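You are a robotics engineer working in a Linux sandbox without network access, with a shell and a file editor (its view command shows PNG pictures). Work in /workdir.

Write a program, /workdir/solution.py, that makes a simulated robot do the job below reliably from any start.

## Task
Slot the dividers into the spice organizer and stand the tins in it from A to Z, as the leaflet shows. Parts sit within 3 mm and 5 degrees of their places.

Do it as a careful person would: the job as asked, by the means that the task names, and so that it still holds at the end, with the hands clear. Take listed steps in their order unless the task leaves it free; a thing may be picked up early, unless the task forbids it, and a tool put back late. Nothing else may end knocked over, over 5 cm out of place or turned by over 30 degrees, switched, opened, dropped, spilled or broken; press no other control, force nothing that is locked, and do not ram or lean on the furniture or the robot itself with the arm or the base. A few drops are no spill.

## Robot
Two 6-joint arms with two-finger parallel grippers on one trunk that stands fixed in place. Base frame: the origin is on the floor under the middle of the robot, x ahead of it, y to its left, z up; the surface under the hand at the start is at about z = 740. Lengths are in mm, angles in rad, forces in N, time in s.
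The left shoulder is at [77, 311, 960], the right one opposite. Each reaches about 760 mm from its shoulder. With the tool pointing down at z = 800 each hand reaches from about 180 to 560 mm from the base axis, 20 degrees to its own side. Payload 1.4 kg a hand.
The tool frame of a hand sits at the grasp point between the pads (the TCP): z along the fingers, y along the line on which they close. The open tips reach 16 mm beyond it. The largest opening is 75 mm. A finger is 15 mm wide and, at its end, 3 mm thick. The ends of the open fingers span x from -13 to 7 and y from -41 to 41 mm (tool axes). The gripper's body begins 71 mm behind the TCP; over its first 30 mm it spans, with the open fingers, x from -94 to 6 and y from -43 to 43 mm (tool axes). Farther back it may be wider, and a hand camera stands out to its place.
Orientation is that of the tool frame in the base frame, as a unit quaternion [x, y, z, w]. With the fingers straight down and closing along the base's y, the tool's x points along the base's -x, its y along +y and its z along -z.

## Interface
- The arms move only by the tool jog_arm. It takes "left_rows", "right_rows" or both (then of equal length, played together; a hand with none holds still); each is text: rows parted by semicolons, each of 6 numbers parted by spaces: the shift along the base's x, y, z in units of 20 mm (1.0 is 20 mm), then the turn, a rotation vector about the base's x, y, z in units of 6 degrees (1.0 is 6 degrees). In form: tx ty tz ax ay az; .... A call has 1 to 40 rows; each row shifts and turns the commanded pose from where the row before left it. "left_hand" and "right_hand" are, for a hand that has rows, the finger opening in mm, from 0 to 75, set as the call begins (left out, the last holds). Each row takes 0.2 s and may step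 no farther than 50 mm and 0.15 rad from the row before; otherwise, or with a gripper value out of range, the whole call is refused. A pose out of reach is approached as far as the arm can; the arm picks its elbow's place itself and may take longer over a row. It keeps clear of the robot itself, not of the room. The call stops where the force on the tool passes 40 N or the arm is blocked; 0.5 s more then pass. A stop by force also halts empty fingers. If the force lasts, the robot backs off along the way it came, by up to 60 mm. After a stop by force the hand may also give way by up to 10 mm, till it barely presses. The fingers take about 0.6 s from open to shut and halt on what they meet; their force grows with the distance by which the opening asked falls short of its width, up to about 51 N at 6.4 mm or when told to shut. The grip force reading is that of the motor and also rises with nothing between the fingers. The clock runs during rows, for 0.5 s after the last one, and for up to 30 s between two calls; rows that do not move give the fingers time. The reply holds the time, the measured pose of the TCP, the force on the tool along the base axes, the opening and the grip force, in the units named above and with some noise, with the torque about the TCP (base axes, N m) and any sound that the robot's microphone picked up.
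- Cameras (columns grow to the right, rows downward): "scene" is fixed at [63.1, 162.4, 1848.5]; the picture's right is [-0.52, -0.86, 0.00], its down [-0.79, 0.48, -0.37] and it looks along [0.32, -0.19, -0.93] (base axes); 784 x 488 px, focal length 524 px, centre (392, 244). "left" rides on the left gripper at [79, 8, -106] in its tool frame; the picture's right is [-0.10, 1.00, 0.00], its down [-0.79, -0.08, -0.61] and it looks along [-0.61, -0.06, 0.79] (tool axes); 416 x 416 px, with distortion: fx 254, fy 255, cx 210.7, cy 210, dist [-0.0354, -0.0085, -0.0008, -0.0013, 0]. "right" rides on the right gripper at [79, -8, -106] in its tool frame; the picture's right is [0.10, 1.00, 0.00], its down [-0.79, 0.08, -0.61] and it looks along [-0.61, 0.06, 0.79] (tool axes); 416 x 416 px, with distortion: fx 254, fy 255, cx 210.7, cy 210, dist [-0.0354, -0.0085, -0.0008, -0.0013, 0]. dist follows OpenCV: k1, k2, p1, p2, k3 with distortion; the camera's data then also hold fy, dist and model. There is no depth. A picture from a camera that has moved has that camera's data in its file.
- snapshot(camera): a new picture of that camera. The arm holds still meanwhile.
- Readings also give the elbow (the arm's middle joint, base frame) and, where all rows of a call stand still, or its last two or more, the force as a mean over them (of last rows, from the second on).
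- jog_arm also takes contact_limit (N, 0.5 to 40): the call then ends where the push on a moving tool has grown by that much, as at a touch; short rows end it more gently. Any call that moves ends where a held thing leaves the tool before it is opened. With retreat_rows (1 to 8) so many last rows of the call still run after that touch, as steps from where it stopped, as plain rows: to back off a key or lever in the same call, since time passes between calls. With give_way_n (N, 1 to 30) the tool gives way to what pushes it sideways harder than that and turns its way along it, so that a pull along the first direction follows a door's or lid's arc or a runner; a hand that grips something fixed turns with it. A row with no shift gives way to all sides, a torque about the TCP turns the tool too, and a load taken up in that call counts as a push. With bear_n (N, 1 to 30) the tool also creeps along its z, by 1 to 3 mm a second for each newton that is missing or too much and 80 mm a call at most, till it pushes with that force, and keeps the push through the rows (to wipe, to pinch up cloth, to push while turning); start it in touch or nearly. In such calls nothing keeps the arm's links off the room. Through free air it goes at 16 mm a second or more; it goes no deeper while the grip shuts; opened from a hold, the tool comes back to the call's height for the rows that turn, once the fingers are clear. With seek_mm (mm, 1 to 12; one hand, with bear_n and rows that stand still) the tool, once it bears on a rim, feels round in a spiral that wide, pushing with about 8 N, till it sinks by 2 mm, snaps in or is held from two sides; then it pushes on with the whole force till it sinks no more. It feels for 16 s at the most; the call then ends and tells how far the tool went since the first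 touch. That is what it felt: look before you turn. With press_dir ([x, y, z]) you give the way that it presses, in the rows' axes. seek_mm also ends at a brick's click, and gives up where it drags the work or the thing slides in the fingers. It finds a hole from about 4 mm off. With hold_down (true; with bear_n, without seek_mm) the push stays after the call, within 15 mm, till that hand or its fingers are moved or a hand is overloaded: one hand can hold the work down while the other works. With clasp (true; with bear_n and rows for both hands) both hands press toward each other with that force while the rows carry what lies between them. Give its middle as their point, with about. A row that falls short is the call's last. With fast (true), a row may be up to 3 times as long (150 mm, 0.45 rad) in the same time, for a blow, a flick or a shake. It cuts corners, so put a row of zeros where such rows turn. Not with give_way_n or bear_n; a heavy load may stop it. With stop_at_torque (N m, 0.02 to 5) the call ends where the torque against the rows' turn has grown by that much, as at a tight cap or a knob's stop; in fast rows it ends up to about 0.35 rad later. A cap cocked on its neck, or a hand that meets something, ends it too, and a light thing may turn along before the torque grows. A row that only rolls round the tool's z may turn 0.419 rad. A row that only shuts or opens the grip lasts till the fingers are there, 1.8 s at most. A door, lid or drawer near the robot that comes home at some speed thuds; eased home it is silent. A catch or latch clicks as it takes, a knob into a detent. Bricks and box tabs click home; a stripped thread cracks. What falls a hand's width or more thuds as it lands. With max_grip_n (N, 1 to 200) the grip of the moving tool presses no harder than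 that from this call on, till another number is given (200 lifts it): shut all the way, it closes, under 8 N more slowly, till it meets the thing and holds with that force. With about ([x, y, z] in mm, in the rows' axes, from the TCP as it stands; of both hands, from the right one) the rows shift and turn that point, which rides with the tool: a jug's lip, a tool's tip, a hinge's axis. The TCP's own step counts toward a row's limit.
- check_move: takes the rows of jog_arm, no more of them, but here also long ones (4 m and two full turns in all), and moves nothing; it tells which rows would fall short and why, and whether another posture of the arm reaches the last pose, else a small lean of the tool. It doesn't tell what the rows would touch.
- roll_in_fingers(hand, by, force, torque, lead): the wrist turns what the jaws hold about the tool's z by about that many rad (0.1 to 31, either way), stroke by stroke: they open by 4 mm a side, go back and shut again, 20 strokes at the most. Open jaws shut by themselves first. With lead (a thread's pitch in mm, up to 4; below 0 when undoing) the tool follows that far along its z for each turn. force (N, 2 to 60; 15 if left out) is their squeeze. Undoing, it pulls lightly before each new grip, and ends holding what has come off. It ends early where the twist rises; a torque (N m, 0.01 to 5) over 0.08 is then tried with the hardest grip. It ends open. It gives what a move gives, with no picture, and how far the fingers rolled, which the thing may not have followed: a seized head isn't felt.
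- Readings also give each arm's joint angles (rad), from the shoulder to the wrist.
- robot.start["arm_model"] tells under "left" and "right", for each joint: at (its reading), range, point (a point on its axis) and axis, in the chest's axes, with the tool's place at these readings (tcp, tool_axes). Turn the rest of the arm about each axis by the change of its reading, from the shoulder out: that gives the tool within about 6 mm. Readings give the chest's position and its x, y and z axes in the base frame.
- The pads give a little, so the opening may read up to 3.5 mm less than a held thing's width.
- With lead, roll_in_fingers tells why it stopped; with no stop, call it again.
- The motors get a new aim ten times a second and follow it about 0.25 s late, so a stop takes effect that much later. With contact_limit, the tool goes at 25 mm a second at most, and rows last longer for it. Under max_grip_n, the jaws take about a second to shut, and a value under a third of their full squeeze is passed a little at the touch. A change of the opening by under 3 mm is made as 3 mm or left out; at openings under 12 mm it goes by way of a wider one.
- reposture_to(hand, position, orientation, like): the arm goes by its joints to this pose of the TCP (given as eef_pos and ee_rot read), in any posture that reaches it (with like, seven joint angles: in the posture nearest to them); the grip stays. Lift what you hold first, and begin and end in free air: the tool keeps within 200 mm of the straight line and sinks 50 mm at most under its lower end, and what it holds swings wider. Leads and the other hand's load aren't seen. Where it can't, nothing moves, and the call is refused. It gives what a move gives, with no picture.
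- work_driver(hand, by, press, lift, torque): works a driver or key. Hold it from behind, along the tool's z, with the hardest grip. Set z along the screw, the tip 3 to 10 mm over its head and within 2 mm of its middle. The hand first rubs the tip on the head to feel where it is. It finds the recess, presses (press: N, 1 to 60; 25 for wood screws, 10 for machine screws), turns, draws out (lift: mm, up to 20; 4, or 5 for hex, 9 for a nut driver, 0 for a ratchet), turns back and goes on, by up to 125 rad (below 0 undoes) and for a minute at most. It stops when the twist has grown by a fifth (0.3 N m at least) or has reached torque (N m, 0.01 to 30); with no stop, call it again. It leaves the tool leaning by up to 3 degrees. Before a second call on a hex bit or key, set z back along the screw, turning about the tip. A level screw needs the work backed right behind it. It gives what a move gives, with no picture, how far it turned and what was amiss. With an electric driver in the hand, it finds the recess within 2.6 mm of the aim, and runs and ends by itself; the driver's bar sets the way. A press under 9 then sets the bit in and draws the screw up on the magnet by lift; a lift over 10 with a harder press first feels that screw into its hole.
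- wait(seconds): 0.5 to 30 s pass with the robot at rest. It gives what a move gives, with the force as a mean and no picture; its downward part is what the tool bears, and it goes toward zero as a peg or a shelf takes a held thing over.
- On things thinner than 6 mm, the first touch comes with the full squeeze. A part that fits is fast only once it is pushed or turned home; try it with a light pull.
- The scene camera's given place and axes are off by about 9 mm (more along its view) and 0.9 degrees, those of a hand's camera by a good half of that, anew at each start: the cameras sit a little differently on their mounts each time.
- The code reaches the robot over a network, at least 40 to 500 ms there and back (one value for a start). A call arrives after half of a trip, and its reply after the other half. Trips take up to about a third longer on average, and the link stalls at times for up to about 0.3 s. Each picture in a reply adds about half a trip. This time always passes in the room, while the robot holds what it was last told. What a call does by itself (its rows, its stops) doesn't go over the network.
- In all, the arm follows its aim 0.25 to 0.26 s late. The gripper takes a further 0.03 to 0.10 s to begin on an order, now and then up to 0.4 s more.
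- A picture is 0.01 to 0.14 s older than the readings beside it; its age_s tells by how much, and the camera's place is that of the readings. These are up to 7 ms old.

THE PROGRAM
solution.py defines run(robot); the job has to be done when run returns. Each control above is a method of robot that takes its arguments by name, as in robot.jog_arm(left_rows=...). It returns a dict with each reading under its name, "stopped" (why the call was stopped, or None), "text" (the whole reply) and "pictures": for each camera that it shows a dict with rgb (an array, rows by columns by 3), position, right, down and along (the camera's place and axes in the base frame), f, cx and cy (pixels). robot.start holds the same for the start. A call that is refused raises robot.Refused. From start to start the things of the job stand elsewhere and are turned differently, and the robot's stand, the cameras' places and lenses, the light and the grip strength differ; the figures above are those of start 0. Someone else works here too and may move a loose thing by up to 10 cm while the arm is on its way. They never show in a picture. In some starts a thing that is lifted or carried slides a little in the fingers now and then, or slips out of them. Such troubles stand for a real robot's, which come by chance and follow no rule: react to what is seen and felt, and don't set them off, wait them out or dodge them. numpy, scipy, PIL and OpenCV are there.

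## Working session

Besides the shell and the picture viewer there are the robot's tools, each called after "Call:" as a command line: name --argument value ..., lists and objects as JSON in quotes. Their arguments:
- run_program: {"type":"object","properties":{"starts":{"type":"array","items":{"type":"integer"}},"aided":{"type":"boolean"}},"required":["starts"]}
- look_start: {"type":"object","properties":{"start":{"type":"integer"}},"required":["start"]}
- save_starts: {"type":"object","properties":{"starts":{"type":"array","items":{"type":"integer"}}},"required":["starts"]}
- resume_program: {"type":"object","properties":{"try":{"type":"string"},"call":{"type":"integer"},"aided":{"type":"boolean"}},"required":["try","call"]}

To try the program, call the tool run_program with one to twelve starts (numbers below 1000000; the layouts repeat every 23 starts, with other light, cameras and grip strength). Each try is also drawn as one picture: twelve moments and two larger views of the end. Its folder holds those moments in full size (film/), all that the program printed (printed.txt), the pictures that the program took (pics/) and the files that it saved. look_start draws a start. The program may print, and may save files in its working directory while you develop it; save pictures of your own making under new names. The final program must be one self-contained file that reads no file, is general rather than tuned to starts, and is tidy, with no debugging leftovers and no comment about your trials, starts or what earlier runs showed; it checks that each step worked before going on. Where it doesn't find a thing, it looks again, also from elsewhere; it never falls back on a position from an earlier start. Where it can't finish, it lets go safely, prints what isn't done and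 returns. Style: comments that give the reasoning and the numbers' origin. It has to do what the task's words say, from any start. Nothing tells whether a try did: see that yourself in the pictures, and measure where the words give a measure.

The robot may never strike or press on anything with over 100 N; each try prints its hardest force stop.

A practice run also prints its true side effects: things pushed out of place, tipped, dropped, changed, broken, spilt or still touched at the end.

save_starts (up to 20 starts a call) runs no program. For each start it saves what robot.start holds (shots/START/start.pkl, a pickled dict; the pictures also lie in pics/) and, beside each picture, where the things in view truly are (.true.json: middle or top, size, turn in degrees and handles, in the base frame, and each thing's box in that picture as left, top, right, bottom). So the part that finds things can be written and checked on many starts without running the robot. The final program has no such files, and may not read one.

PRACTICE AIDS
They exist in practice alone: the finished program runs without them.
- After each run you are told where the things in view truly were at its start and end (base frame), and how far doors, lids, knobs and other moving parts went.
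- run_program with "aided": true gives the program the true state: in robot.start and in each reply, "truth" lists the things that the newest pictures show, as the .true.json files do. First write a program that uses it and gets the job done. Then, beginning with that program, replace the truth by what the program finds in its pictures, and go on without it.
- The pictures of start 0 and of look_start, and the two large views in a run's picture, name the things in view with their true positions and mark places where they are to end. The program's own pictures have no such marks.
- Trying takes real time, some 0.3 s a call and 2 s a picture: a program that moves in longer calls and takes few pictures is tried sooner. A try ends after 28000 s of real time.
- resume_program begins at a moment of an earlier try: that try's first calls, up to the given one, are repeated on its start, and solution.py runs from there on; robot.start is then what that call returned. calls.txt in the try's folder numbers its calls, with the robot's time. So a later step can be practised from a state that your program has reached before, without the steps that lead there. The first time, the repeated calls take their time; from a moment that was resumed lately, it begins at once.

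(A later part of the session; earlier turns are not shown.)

```bash
cd /workdir && ls m && wc -l m/*.py && cat mk.sh && cat m/k_main.py && cat m/z_dev.py
```

```text
a_head.py
b_geom.py
c_vision.py
d_calib.py
e_find.py
e_misc.py
e_tins.py
e_toppled.py
f_plan.py
g_motion.py
h_survey.py
i_take.py
j_divider.py
k_main.py
z_dev.py
    40 m/a_head.py
   153 m/b_geom.py
   402 m/c_vision.py
   140 m/d_calib.py
   151 m/e_find.py
    61 m/e_misc.py
   152 m/e_tins.py
   179 m/e_toppled.py
   174 m/f_plan.py
   214 m/g_motion.py
   186 m/h_survey.py
   264 m/i_take.py
   165 m/j_divider.py
   339 m/k_main.py
    62 m/z_dev.py
  2682 total
#!/bin/bash
# mk.sh extra.py : development build
cd /workdir; cat m/[a-y]_*.py m/z_dev.py "$@" > solution.py


# ---------------------------------------------------------------- choosing hand, grip and way

@dataclass
class Handling:
    """How one kind of part is held."""
    grips: np.ndarray            # tool poses in the part's frame
    costs: np.ndarray            # how awkward each grip is in itself
    yaws: np.ndarray             # the turns about its upright that leave it the same
    wide: float                  # the opening in the open
    narrow: float                # the opening in the organizer
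    moves: list                  # the poses through which it goes on its way in, from its place
    flat: np.ndarray             # its pose when it lies along x, from the point under its middle
    footprint: tuple             # the half sides of what it then covers, with the fingers beside it


def divider_handling(shape, offsets):
    """Close to the robot's deck the hand has to roll aside; the divider then follows the pads as they shut."""
    grips = np.array([*product(offsets, [25], range(0, 46, 5), [0]), *product(offsets, [28], (0, 15), (17, -17, 28, -28))])
    offsets, _, leans, rolls = np.abs(grips.T)
    way = threadings(shape)[0]
    moves = [over_slot(way.half, stop) for stop in (*way.first(), *way.second())]
    return Handling(np.array([grip_at(*grip) for grip in grips]), offsets / 10 + ((leans - 10) / 25) ** 2 + rolls / 4,
                    np.array([0, np.pi]), 20, 14, moves,
                    pose(y=DIVIDER_HEIGHT / 2, z=DIVIDER_HALF) @ turn("x", np.pi / 2), (shape.half[0], DIVIDER_HEIGHT / 2 + 10))


def tin_handling():
    """Grips as x, z, lean, roll and cost. The pads go 13 mm below the lid, so that the tips stay above the dividers."""
    grips = [(0, 57, lean, 0, (lean / 35) ** 2) for lean in range(0, 66, 5)]
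    # At the end of the reach, only a grip high up on the lid keeps the camera off the table.
    grips += [(0, 63, 69, 0, 5), (4, 63, 69, 0, 7), (0, 67, 73, 0, 8), (4, 67, 73, 0, 10)]
    # A lying tin can be taken with the camera over its lid and stood up; one on its lid, by its foot and laid down.
    grips += [(-2, 55, lean, 0, 3) for lean in (-45, -52)] + [(0, 13, lean, 0, 3) for lean in (135, 215, 225, 235)]
    # Taken a little above its middle, a lying tin can be laid down another way.
    grips += [(side * (3 + lean // 40 * 4), 35, side * 90 + lean, roll, 2 + abs(roll) / 10 + lean // 40)
              for side, lean, roll in product((1, -1), (0, 20, 35, 45, 54), (0, 20, -20))]
    return Handling(np.array([grip_at(*grip[:4]) for grip in grips]), np.array(grips)[:, 4],
                    np.arange(0, 360, 7.5) * DEG, 56, 48, [],
                    pose(x=-TIN_HEIGHT / 2, z=TIN_RADIUS) @ turn("y", np.pi / 2), (TIN_HEIGHT / 2, TIN_RADIUS + 10))


# A short divider is best held by its middle. The long one is held between two of the short ones.
HANDLING = {SHORT_SHAPE: divider_handling(SHORT_SHAPE, (0, 15, 28)),
            LONG_SHAPE: divider_handling(LONG_SHAPE, (-22, -27, -32, 23, 28, 33)), TIN_SHAPE: tin_handling()}
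RELAY_COST = 6.0                 # for setting a part down on the way


def bare_spots(bench, part, half, headings, most):
    """Places between the arms on which something with these half sides could stand clear of all but the part."""
    grid, room = bench.bare
    things = np.array([other.pose[:2, 3] for other in bench.parts if other.pose is not None] + [bench.box[:2, 3]])
    along = np.linspace(-1, 1, 9)[:, None] * [half[0] - half[1], 0, 0]
    points = grid[::3, ::3][(room[::3, ::3] > 20) & (grid[::3, ::3, 0] > min(things[:, 0].min(), 300))]
    spots, solids = [], bench.solids(but=[part])
    for point in sorted(points, key=lambda point: max(np.linalg.norm(point - shoulder(hand)) for hand in SIDE)):
        if len(spots) < most and all(apart(pose(*point), spot) > 40 for spot in spots):
            for spot in pose(*point) @ turn("z", np.array(headings) * DEG):
                foot = apply(spot, along)
                cells = np.clip(np.rint((foot - grid[0, 0])[:, :2] / BARE_STEP).astype(int), 0, np.array(room.shape) - 1)
                if min(room[tuple(cells.T)].min(), *(solid.distance(foot).min() - 12 for solid in solids)) > half[1] + 10:
                    spots.append(spot)
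    return spots


def relay_spots(bench, part):
    """Poses in which the part could be put down on its way."""
    how = HANDLING[part.shape]
    standing = bare_spots(bench, part, part.shape.half, [0] if part.shape is TIN_SHAPE else range(0, 180, 30), 16)
    lying = bare_spots(bench, part, how.footprint, range(0, 360, 60), 16 * lies(part.pose))
    return standing + [spot @ how.flat for spot in lying]


@dataclass
class Move:
    cost: float
    arm: Arm
    grip: np.ndarray
    start: np.ndarray            # the part's pose, turned so that the grip fits it
    goal: np.ndarray             # the same where it is to stand next
    final: bool = True           # whether that is in the organizer


def plan(arms, bench, part, home):
    """The cheapest next move, if any: straight to the part's place, or first to a spot from which it gets there."""
    how = HANDLING[part.shape]

    def costs_at(place, moves=()):
        opening = how.narrow if within(bench.box, BOX_HALF, place[:3, 3]) else how.wide
        return [grip_costs(arm, part, place, how.grips, opening, moves) for arm in arms]

    def cheapest(taking, placing):
        costs = [first + then + how.costs for (first, _), (then, _) in zip(taking, placing)]
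        k, grip = np.unravel_index(np.argmin(costs), np.shape(costs))
        return Move(costs[k][grip], arms[k], how.grips[grip], taking[k][1][grip], placing[k][1][grip])

    taking, placing = costs_at(part.pose), costs_at(bench.box @ home, how.moves)
    for arm, (costs, _) in zip(arms, taking):
        if any(holder.part is part for holder in arms):          # then hand and grip are given
            costs[:] = np.inf
        if arm.part is part:
            costs[np.argmin([np.linalg.norm(to_twist(arm.held @ grip) * [1, 1, 1, 99, 99, 99]) for grip in how.grips])] = 0
    best = cheapest(taking, placing)
    relays = [costs_at(spot) for spot in relay_spots(bench, part)] if best.cost > RELAY_COST + 2 else []
    direct = [cheapest(there, placing).cost for there in relays]
    for there, cost in zip(relays, direct):
        twice = RELAY_COST + min(cheapest(there, further).cost + rest for further, rest in zip(relays, direct))
        move = cheapest(taking, there)
        move.cost, move.final = move.cost + RELAY_COST + min(cost, twice), False
        best = min(best, move, key=lambda option: option.cost)
    if not np.isfinite(best.cost):
        return None
    say('PLAN', part.name, best.arm.hand, 'lean', round(np.arctan2(-best.grip[0, 2], -best.grip[2, 2]) / DEG), 'x', apply(best.grip, PAD)[0].round(), 'roll', round(np.arcsin(best.grip[1, 2]) / DEG), 'cost', round(best.cost, 1), best.final or (best.goal[:2, 3], lies(best.goal)), part.pose[:2, 3])
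    return best


# ---------------------------------------------------------------- picking up what has fallen

SPARE = 12.0                     # the fingertips are to touch what a flat thing lies on, so room is checked higher up
PASSING_OPENING = 26.0           # each arm may be 5 mm off where they meet


def pick_up(arms, part):
    """Take a lying part for which no usual grip will do: a divider by its edges, a tin by its ends or far askew."""
    if part.shape is TIN_SHAPE:
        askew = [(3 * side, 90 * side + lean, roll) for side, lean, roll in product((1, -1), (20, 35, 48), (38, -38))]
        options, opening, spare, own = [(0, 0, 90)] + askew, 75, 0, 0
    else:
        offsets = (-40, -28, 0, 28, 40) if part.shape is SHORT_SHAPE else (-82, -28, 28, 82)
        options, opening, spare = list(product(offsets, range(-30, 46, 15), (90, -90))), 54, SPARE
        # The best pinch is straight down and leaves most of the divider free for the other hand.
        own = [(lean / 30) ** 2 + abs(x - 40) / 20 for x, lean, _ in options]
    grips = np.array([grip_at(x, part.shape.height / 2, lean, roll) @ pose(z=-5) for x, lean, roll in options])
    costs, places = zip(*[grip_costs(arm, part, pose(z=spare) @ part.pose, grips, opening) for arm in arms])
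    costs = np.array(costs) + own
    k, grip = np.unravel_index(costs.argmin(), costs.shape)
    if not np.isfinite(costs[k, grip]):
        raise Trouble(f"neither hand gets at the {part.name}")
    place = pose(z=-spare) @ places[k][grip]
    say('CROSSWISE', arms[k].hand, options[grip], costs[k, grip].round(1), place[:3, 3])
    part.tried.append(place @ grips[grip])
    take(arms[k], part, place, grips[grip], opening)


def hands_apart(tools, openings):
    """The gap between two hands."""
    (first, second), (near, far) = zip(*[(apply(tool, spheres[:, :3]), spheres[:, 3])
                                         for tool, spheres in zip(tools, map(hand_spheres, openings))])
    return (np.linalg.norm(first[:, None] - second, axis=-1) - near[:, None] - far).min()


def meeting(giver):
    """A pose in the air for the pinched divider, and a grip with which the other hand can take it there; or None."""
    taker, part, how, openings = giver.other, giver.part, HANDLING[giver.part.shape], (giver.opening, PASSING_OPENING)
    x, y, heading, roll = np.array(list(product((310, 380, 450), (-90, 0, 90), range(0, 360, 15), (30, 45, 60)))).T
    places = pose(x, y, CRUISE_Z + 50) @ turn("z", heading * DEG) @ turn("x", np.sign(giver.held[2, 1]) * -roll * DEG)
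    grips = np.array([turn("z", yaw) @ grip for yaw in how.yaws for grip in how.grips])
    tools = places[:, None] @ grips
    costs = (posture_cost(giver, places @ inverse(giver.held))[:, None] + np.tile(how.costs, len(how.yaws)) / 3
             + np.maximum(posture_cost(taker, tools), posture_cost(taker, tools @ pose(z=-110))) + repeating(tools, part.tried))
    costs += [5 * np.exp(-hands_apart((inverse(giver.held), grip), openings) / 15) for grip in grips]
    options = []
    for place, grip in zip(*np.unravel_index(np.argsort(costs, axis=None)[:min(300, np.isfinite(costs).sum())], costs.shape)):
        both = places[place] @ inverse(giver.held), tools[place, grip]
        read = [forward(arm.hand, arm.joints_for(tool)) for arm, tool in zip((giver, taker), both)]
        gap = min(hands_apart(both, openings), hands_apart(read, openings) - 10)
        if gap > 5 and clearance(both[0], giver.spheres(), giver.bench.solids(but=[part])) > 20:
            options.append((costs[place, grip] + 10 * np.exp(-gap / 10), place, grip, gap))
    if not options:
        return None
    _, place, grip, gap = min(options)
    say('MEET', x[place], y[place], heading[place], roll[place], apply(grips[grip], PAD).round(), round(lean_of(grips[grip]) / DEG), 'gap', round(gap), 'cost', round(min(options)[0], 1))
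    yaw, grip = divmod(grip, len(how.grips))
    giver.held = giver.held @ turn("z", how.yaws[yaw])
    return places[place] @ turn("z", how.yaws[yaw]), how.grips[grip]


def pass_on(giver, place, grip):
    """Hand a divider that is pinched by its edges to the other hand, which takes it by its faces."""
    taker, part, lay = giver.other, giver.part, giver.part.pose
    part.tried.append(place @ grip)
    taker.park()
    giver.travel(place @ inverse(giver.held))
    taker.travel(before(place, grip, 110), make_way=False, opening=PASSING_OPENING)
    try:
        part.pose = giver.tool @ giver.held
        taker.slide(before(part.pose, grip, 70))
        sight(taker, taker.look(), part, 4.5)
        grasp(taker, part, grip, PASSING_OPENING)
    except Trouble:
        taker.slide(taker.aim @ pose(z=-60), before(place, grip, 110))
        raise
    finally:
        part.pose, part.lost = lay, False
    giver.part = None
    giver.grip(60)
    giver.slide(giver.aim @ pose(z=-110))
    giver.park()


# ---------------------------------------------------------------- the job

def advance(arms, bench, part, home):
    """Make the next move that brings a part to its place in the organizer."""
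    holder = next((arm for arm in arms if arm.part is part), None)
    if holder is not None and crosswise(inverse(holder.held)):
        met = None if part.shape is TIN_SHAPE else meeting(holder)
        return put_away(arms, bench) if met is None else pass_on(holder, *met)
    how, move = HANDLING[part.shape], plan(arms, bench, part, home)
    if move is None and holder is None and lies(part.pose):
        return pick_up(arms, part)
    if move is None:
        raise Trouble(f"neither arm can bring the {part.name} to its place")
    home = inverse(bench.box) @ move.goal
    if part.home is None:
        if move.arm.part is None:
            inside = within(bench.box, BOX_HALF, part.pose[:3, 3])
            part.tried.append(move.start @ move.grip)
            take(move.arm, part, move.start, move.grip, how.narrow if inside else how.wide)
        part.tried.append(move.goal @ move.grip)
        if not move.final:
            return set_down(move.arm, move.goal)
        if part.shape is not TIN_SHAPE:
            return slot_in(move.arm, home, how.narrow)
        stand_in(move.arm, home, how.narrow)
        part.tried.clear()
        if lean_of(move.grip) > 27 * DEG:        # then the next move finds a steeper view of it
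            return
    part.tried.append(move.goal @ move.grip)
    centre(move.arm, part, home, move.grip, how.narrow)


def bring(arms, bench, part, home):
    """Bring a part to its place in the organizer. After any trouble, look again and choose anew."""
    trouble, told = None, set()
    for _ in range(12):
        try:
            for arm in arms if trouble else ():
                arm.rise()
            if isinstance(trouble, BoxMoved):
                find_box_again(arms, bench)
            trouble = None
            if part.lost:
                search(arms, bench, part)
            advance(arms, bench, part, home)
        except Trouble as new:
            trouble = new
            if str(trouble) not in told:
                told.add(str(trouble))
                print(trouble)
            say('TROUBLE', trouble)
        if part.done:
            return part.tried.clear()
        if isinstance(trouble, Missing):
            break
    put_away(arms, bench)


def put_away(arms, bench):
    """Put whatever a hand still holds on a bare spot that it reaches, or else where it came from."""
    for arm in arms:
        for spot in relay_spots(bench, arm.part) + [arm.part.pose] if arm.part else ():
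            if arm.part is not None:
                (cost,), (place,) = grip_costs(arm, arm.part, pose(z=SPARE) @ spot, inverse(arm.held)[None], arm.opening + 17)
                if np.isfinite(cost):
                    with suppress(Trouble):
                        set_down(arm, pose(z=-SPARE) @ place)


def steps_of(bench):
    """The name of each part with its place in the organizer's frame, in the leaflet's order."""
    grooves = [pose(x, 0, BOX_FLOOR) @ turn("z", np.pi / 2) for x in GROOVES]
    grooves.sort(key=lambda home: -(bench.box @ home)[1, 3])
    return list(zip([part.name for part in bench.parts], grooves + [pose(z=BOX_FLOOR)] + CELLS))


def open_steps(bench):
    return [(name, home) for name, home in steps_of(bench)
            if not any(part.name == name and part.done and apart(part.home, home) < 10 for part in bench.parts)]


def assemble(arms, bench):
    """Take the open steps in their order. All that follows needs the dividers, but no tin needs another."""
    for name, home in open_steps(bench):
        alike = [part for part in bench.parts if part.name == name]
        part = min(alike, key=lambda part: (part.done, part.lost, part.lost or part.pose[0, 3]))
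        checkpoint(arms, part.name)
        bring(arms, bench, part, home)
        if not part.done: say('TROUBLE GIVEN UP', part.name)
        if not part.done and part.shape is not TIN_SHAPE:
            raise Trouble(f"the {part.name} is not in")


def set_up(robot):
    bench = Bench()
    bench.parts = ([Part("short divider", SHORT_SHAPE) for _ in GROOVES] + [Part("long divider", LONG_SHAPE)]
                   + [Part(f"{spice} tin", TIN_SHAPE) for spice in SPICES])
    arms = [Arm(robot, hand, bench) for hand in SIDE]
    arms[0].other, arms[1].other = arms[1], arms[0]
    return arms, bench


def work(arms, bench):
    """Do what is open, check all tins, and put right what the check found; up to three times over."""
    checks = 0
    for _ in range(7):
        try:
            if bench.bare is None:
                survey(arms, bench)
            assemble(arms, bench)
            if checks == 3:
                return
            checkpoint(arms, 'inspect')
            inspect(arms, bench, dict(steps_of(bench)))
            checks += 1
            if not open_steps(bench):
                return
        except Trouble as trouble:
            print(trouble)
            say('TROUBLE ROUND', trouble)
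            if isinstance(trouble, BoxMoved):
                with suppress(Trouble):
                    find_box_again(arms, bench)


def run(robot):
    arms, bench = set_up(robot)
    try:
        work(arms, bench)
    except robot.Refused as refusal:
        print(refusal)
        with suppress(robot.Refused):
            put_away(arms, bench)
    for arm in arms:
        with suppress(Trouble, robot.Refused):
            arm.park()
    missing = [part.name for part in bench.parts if not part.done]
    print("Not done: " + ", ".join(missing) if missing else "All dividers and tins are in their places.")


# ================================================================ development only
import pickle, time, sys
np.set_printoptions(precision=2, suppress=True, linewidth=170)
LOG = []
def say(*a):
    with open("log.txt", "a") as f: print(*a, file=f)
def tw(T): return to_twist(T) * [1, 1, 1, 57.3, 57.3, 57.3]
def tpose(t): return pose(t['centre'][0], t['centre'][1], t['foot_top_z'][0]) @ turn('z', t['yaw'] * DEG)
def look(self, tag=""):
    r = self.robot.snapshot(camera=self.hand); f = sys._getframe(1); tag = f.f_code.co_name + "<" + f.f_back.f_code.co_name
    p = Picture(self, r["pictures"][self.hand], self.opening)
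    if self.part is not None: p.cover_part(self.part.shape, p.tool @ self.held)
    p.truth = r.get("truth"); p.index = len(LOG); b = self.bench
    LOG.append(dict(hand=self.hand, data=r["pictures"][self.hand], opening=self.opening, truth=r.get("truth"), tag=tag, held=self.held, part=self.part and b.parts.index(self.part), box=b.box, leaflet=b.leaflet,
                    parts=[(q.pose, q.lost, q.home) for q in b.parts], cal=(self.values.copy(), self.base.copy(), self.white.copy(), self.box_guess.copy())))
    return p
Arm.look = look
def save_log(): pickle.dump(LOG, open("log.pkl", "wb")); pickle.dump(CALLS, open("calls.pkl", "wb"))
_play = Arm.play
CALLS = []
def play(self, path, rest=2, opening=None, touching=False, **options):
    want = forward(self.hand, path[-1]) if len(path) and np.isfinite(path).all() else self.command
    try: out = _play(self, path, rest, opening, touching, **options)
    except Trouble as e:
        say('!! at call', self.robot.n, 'z', self.tool[:3, 3], e, '|', self.reply['stopped'], '|', [l for l in self.reply['text'].splitlines() if 'sound' in l or 'thud' in l]); raise
    if out: say('!! stop', self.robot.n, out[:150])
    CALLS.append((self.hand, want, self.reading, self.force, self.reply[self.hand + "_moment"], touching, rest))
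    lag = self.reading[:3, 3] - want[:3, 3]; ang = np.linalg.norm(to_twist(inverse(want) @ self.reading)[3:]) / DEG
    text = " | ".join(l for l in self.reply["text"].splitlines() if not l.startswith(("clock", "left_", "right_", "chest", "truth", "left joints", "right joints")))
    f = sys._getframe(1)
    while f.f_code.co_name in ("slide", "grip", "settle"): f = f.f_back
    with open("moves.txt", "a") as o: print(f"#{self.robot.n} {self.reply['clock']:.0f}", self.hand[0], f.f_code.co_name, len(path), "T" if touching else "", "lag", lag.round(1), round(ang, 1), "F", self.force, "w", self.opening, out or "", text[:300], file=o)
    return out
Arm.play = play
class Counting:
    def __init__(self, robot): self._r, self.n, self.start, self.Refused = robot, 0, robot.start, robot.Refused
    def __getattr__(self, name):
        f = getattr(self._r, name)
        def call(**kw):
            self.n += 1
            return f(**kw)
        return call
def checkpoint(arms, note=""):
    a = arms[0]; bench = a.bench
    st = dict(arms=[{k: getattr(x, k) for k in ("values", "covariance", "base", "white", "box_guess", "command", "held")} | dict(part=bench.parts.index(x.part) if x.part else None) for x in arms],
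              box=bench.box, leaflet=bench.leaflet, bare=bench.bare, parts=[(p.pose, p.lost, p.home) for p in bench.parts], done=[p.done for p in bench.parts])
    pickle.dump(st, open(f"cp{a.robot.n}.pkl", "wb")); say("CHECKPOINT", a.robot.n, note, 'pic', len(LOG), 't', round(max(x.reply['clock'] for x in arms)))
def restore(robot, file):
    st = pickle.load(open(file, "rb")); arms, bench = set_up(robot); bench.box, bench.leaflet, bench.bare = st["box"], st["leaflet"], st["bare"]
    for p, v in zip(bench.parts, st["parts"]): p.pose, p.lost, p.home = v
    for k, p in enumerate(bench.parts): p.done = st["done"][k] if "done" in st else p.home is not None
    for x, d in zip(arms, st["arms"]):
        d = dict(d); k = d.pop("part"); x.__dict__.update(d); x.part = None if k is None else bench.parts[k]
    return arms, bench
_run = run
def run(robot):
    try: main(Counting(robot))
    except Trouble as e: say('TROUBLE FINAL', e)
    finally: save_log()
def main(robot): _run(robot)
```

```bash
cd /workdir && cat m/a_head.py m/f_plan.py
```

```text
"""Assemble the spice organizer: five short dividers, the long one, then twelve tins from A to Z.

The joint readings are several degrees off, so each arm first calibrates itself on the organizer.
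After that every grasp and every placing is aimed from a close picture of the hand's own camera.
Lengths are in mm. Poses are 4 x 4 matrices; "world" is the robot's base frame.
"""
from contextlib import suppress
from copy import copy
from dataclasses import dataclass, field
from itertools import product

import cv2
import numpy as np
from scipy.ndimage import gaussian_filter1d, maximum_filter
from scipy.optimize import linear_sum_assignment
from scipy.spatial.transform import Rotation

DEG = np.pi / 180

# ---------------------------------------------------------------- the kit, as measured in pictures

TABLE_Z = 740.0                  # from the task; the calibration refines it
TRAY_FLOOR = 4.0                 # things on a tray stand this much higher

# The organizer's frame lies on the table: x along its length, the name plate on the -y wall.
BOX_HALF = np.array([171.8, 61.8])
BOX_RIM, BOX_FLOOR, BOX_FEET = 49.0, 8.8, 1.9
BOX_WALL, GROOVE_DEPTH, GROOVE_HALF = 5.0, 4.3, 2.8
SLOT_DEPTH = BOX_RIM - BOX_FLOOR
CELL = 55.0                      # spacing of the grooves and of the cells
GROOVES = CELL * np.arange(-2, 3)

# A divider's frame lies at the middle of its lower edge, x along it.
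SHORT_HALF, LONG_HALF, DIVIDER_HEIGHT, DIVIDER_HALF = 56.5, 166.5, 40.0, 2.5
NOTCH_HALF = 3.2

# A tin's frame lies at the middle of its foot.
TIN_RADIUS, TIN_HEIGHT = 20.0, 70.0

CRUISE_Z = TABLE_Z + BOX_FLOOR + TIN_HEIGHT + 20     # whatever travels stays above this height


# ---------------------------------------------------------------- what stands where, and room for the hand

@dataclass(eq=False)
class Part:
    name: str
    shape: object
    pose: np.ndarray = None      # where it was last seen or put
    lost: bool = True            # whether it has to be looked for
    home: np.ndarray = None      # its place in the organizer's frame, once it sits there
    done: bool = False           # whether it was seen to sit there as it should
    inspected: bool = False      # whether its place there was last measured from several sides
    tried: list = field(default_factory=list)        # the tool poses in which it was to be taken or placed

    def solid(self, margin=0.0):
        return Solid(self.pose, self.shape.half + margin, self.shape.height + margin, self.shape.rounding)


# Seen from the name plate, A to G fill the back row and M to T the front row, from left to right.
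CELLS = [pose(CELL * column, CELL * row, BOX_FLOOR) for row in (0.5, -0.5) for column in np.arange(-2.5, 3)]


@dataclass
class Solid:
    """A block with rounded corners; the pose is that of the middle of its foot."""
    pose: np.ndarray
    half: np.ndarray
    height: float
    rounding: float = 0.0

    def distance(self, points):
        local = apply(inverse(self.pose), points)
        x, y = np.moveaxis(np.abs(local[..., :2]) - self.half + self.rounding, -1, 0)
        aside = np.hypot(np.maximum(x, 0), np.maximum(y, 0)) + np.minimum(np.maximum(x, y), 0) - self.rounding
        above = np.maximum(local[..., 2] - self.height, -local[..., 2])
        return np.hypot(np.maximum(aside, 0), np.maximum(above, 0)) + np.minimum(np.maximum(aside, above), 0)


# The deck on which the arms stand and both shoulders, as far as check_move keeps a finger away from them.
ROBOT = [Solid(pose(z=TABLE_Z), np.array([168.0, 442.0]), 122.0),
         *(Solid(pose(*shoulder(hand)[:2], TABLE_Z), np.full(2, 84.0), 290.0, 84.0) for hand in SIDE)]


@dataclass
class Bench:
    """All that is known to stand on the table."""
    box: np.ndarray = None
    leaflet: np.ndarray = None
    parts: list = field(default_factory=list)
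    bare: tuple = None           # what plain_table found

    def move_box(self, place):
        self.box = pose(*place[:2, 3], TABLE_Z) @ turn("z", heading_of(place))
        for part in self.parts:
            if part.home is not None:
                part.pose = self.box @ part.home

    def solids(self, but=()):
        solids = [part.solid() for part in self.parts if part not in but and part.pose is not None]
        if self.box is not None:
            wall = (BOX_WALL + GROOVE_DEPTH) / 2
            for axis, side in product(np.eye(2), (1, -1)):
                solids.append(Solid(self.box @ pose(*side * axis * (BOX_HALF - wall)), np.where(axis, wall, BOX_HALF), BOX_RIM))
        if self.leaflet is not None:         # with its stand behind it, and 8 mm to spare all round
            solids.append(Solid(self.leaflet @ LeafletShape.LEAN @ pose(30), np.array([38, LeafletShape.HALF + 8]),
                                LeafletShape.HEIGHT + 8))
        return solids + ROBOT


def hand_spheres(opening):
    """Spheres (x, y, z, radius) in the tool frame that outline fingers, body and camera, as the other hand sees them."""
    spheres = [(85, 8, -116, 14), (85, -8, -116, 14), (50, 0, -116, 12), (-44, 0, -140, 40), (-44, 0, -220, 45)]
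    spheres += [(x, y, -85, 16) for x in (-80, -44, -8) for y in (-35, 0, 35)] + [(-80, y, -62, 6) for y in (-42, 42)]
    for z in np.arange(16, -57, -6):
        front = np.interp(-z, -FINGER_INNER[:, 2], FINGER_INNER[:, 0]) - max(0, -40 - z)
        thickness = np.interp(-z, -FINGER_OUTER[:3, 2], FINGER_OUTER[:3, 1])
        spheres += [(x, side * (opening / 2 + out), z, 0)
                    for x in np.linspace(front, 5.5, 4) for out in (0, thickness) for side in (1, -1)]
    return np.array(spheres, float)


def clearance(tools, spheres, solids, foot=np.inf):
    """For each pose of a stack, the smallest gap between the spheres and the solids or a tray's rim.

    Far out the table may appear lower than it is; the foot of a thing that stands there tells by how much.
    """
    centres = apply(tools, spheres[:, :3])
    gaps = centres[..., 2] - min(TABLE_Z + TRAY_FLOOR, foot + 2)
    low, high = centres.reshape(-1, 3).min(0) - 80, centres.reshape(-1, 3).max(0) + 80
    for solid in solids:
        if np.linalg.norm(solid.pose[:2, 3] - np.clip(solid.pose[:3, 3], low, high)[:2]) < np.linalg.norm(solid.half):
            gaps = np.minimum(gaps, solid.distance(centres))
    return (gaps - spheres[:, 3]).min(-1)


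LINK_RADIUS = 50.0
WRIST_MOTOR = 45.0               # the links go on by this much beyond the wrist
ARM_MARGIN = 15.0                # the robot keeps its arms apart by their readings, which are some way off


def links_of(hand, tool):
    """An endlessly tall block round the arm's links: they lie in the upright plane through shoulder and wrist."""
    span = (tool @ inverse(WRIST_TO_TOOL))[:2, 3] - shoulder(hand)[:2]
    length, radius = np.linalg.norm(span) + WRIST_MOTOR, LINK_RADIUS + ARM_MARGIN
    middle = pose(*shoulder(hand)[:2], TABLE_Z) @ turn("z", np.arctan2(span[1], span[0])) @ pose(length / 2)
    return Solid(middle, np.array([length / 2 + radius, radius]), np.inf, radius)


def arm_clearance(hand, tools, spheres, solids):
    """The same as clearance, and also between the arm's links and whatever is endlessly tall."""
    wrists = (tools @ inverse(WRIST_TO_TOOL))[..., None, :3, 3]
    inward = (shoulder(hand) - wrists) / np.linalg.norm(shoulder(hand) - wrists, axis=-1, keepdims=True)
    links = wrists + np.arange(-WRIST_MOTOR, 250, 40)[:, None] * inward
    gaps = [solid.distance(links).min(-1) - LINK_RADIUS for solid in solids if solid.height == np.inf]
    return np.min([clearance(tools, spheres, solids), *gaps], 0)


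def posture_cost(arm, tools):
    """Low where the joints are far from their limits and the wrist is straight; endless out of reach.

    Near full stretch a little friction in the elbow reads as a great force, which stops the arm.
    """
    joints = arm.joints_for(tools)
    room, bend = joint_room(joints), joints[..., 2] - STRAIGHT_ELBOW
    cost = (3 * np.exp(-np.maximum(room, 0) / 0.12) + 6 * np.exp(-(bend / 0.4) ** 2)
            + 0.3 * joints[..., 4] ** 2 + 0.15 * joints[..., 5] ** 2)
    return np.where(room > 0.04, cost, np.inf)


def repeating(tools, tried):
    """A cost for poses like those tried before: what is done again is better done 25 degrees or 30 mm differently."""
    return sum(5 * np.exp(-(((tools - tool) * [1.6, 1.6, 1.6, 1 / 30]) ** 2).sum((-1, -2))) for tool in tried)


def grip_costs(arm, part, place, grips, opening, moves=()):
    """For each grip on a part at this place, the cost at its best turn, and the place so turned.

    The arm has to reach the part there, at cruising height, and after each of the moves in the part's frame.
    All things stand on the table and the hand comes from above, so its lowest pose is the tightest.
    """
    places = place @ turn("z", HANDLING[part.shape].yaws)
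    tools = places[:, None] @ grips
    stops = [tools, pose(z=CRUISE_Z - TABLE_Z) @ tools] + [places[:, None] @ move @ grips for move in moves]
    costs = np.max([posture_cost(arm, stop) for stop in stops], 0)
    costs += repeating(tools, part.tried)
    fine = np.isfinite(costs)
    if fine.any():
        # The robot keeps the hand off itself by the readings, which put it somewhere else.
        spheres, read = hand_spheres(opening), forward(arm.hand, arm.joints_for(tools[fine]))
        foot = place[2, 3] - part.shape.half[1] * np.hypot(*place[2, :2])
        gaps = np.minimum(clearance(tools[fine], spheres, arm.bench.solids(but=[part]), foot),
                          clearance(read, spheres, ROBOT, -np.inf) + 2)
        costs[fine] += np.where(gaps > 1, 5 * np.exp(-np.maximum(gaps, 0) / 5), np.inf)
    return costs.min(0), places[costs.argmin(0)]


SIGHT = np.array([-np.sin(20 * DEG), 0, np.cos(20 * DEG)])      # the middle of the view that the gripper leaves free


def viewpoint(arm, point, distance, yaw, lean, solids, margin=20):
    """The free tool pose nearest to the one that shows the point from this distance, yaw and lean."""
    further, turned, leans = np.meshgrid(np.arange(0, 161, 20), np.arange(-90, 91, 10) * DEG, np.arange(0, 61, 7.5) * DEG)
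    hands = hand_pose(np.zeros(3), yaw + turned, leans)
    aimed = arm.mount[:3, 3] + (distance + further)[..., None] * SIGHT
    tools = pose(*np.moveaxis(point - (hands[..., :3, :3] @ aimed[..., None])[..., 0], -1, 0)) @ hands
    costs = posture_cost(arm, tools) + (further / 50) ** 2 + (turned / (20 * DEG)) ** 2 + ((leans - lean) / (20 * DEG)) ** 2
    for best in np.argsort(costs, axis=None)[:np.isfinite(costs).sum()]:
        tool = tools.reshape(-1, 4, 4)[best]
        spheres = hand_spheres(75)
        lowest = (apply(tool, spheres[:, :3])[:, 2] - spheres[:, 3]).min()
        if lowest > CRUISE_Z and arm_clearance(arm.hand, tool, spheres, solids) > margin:
            return tool
    return None
```

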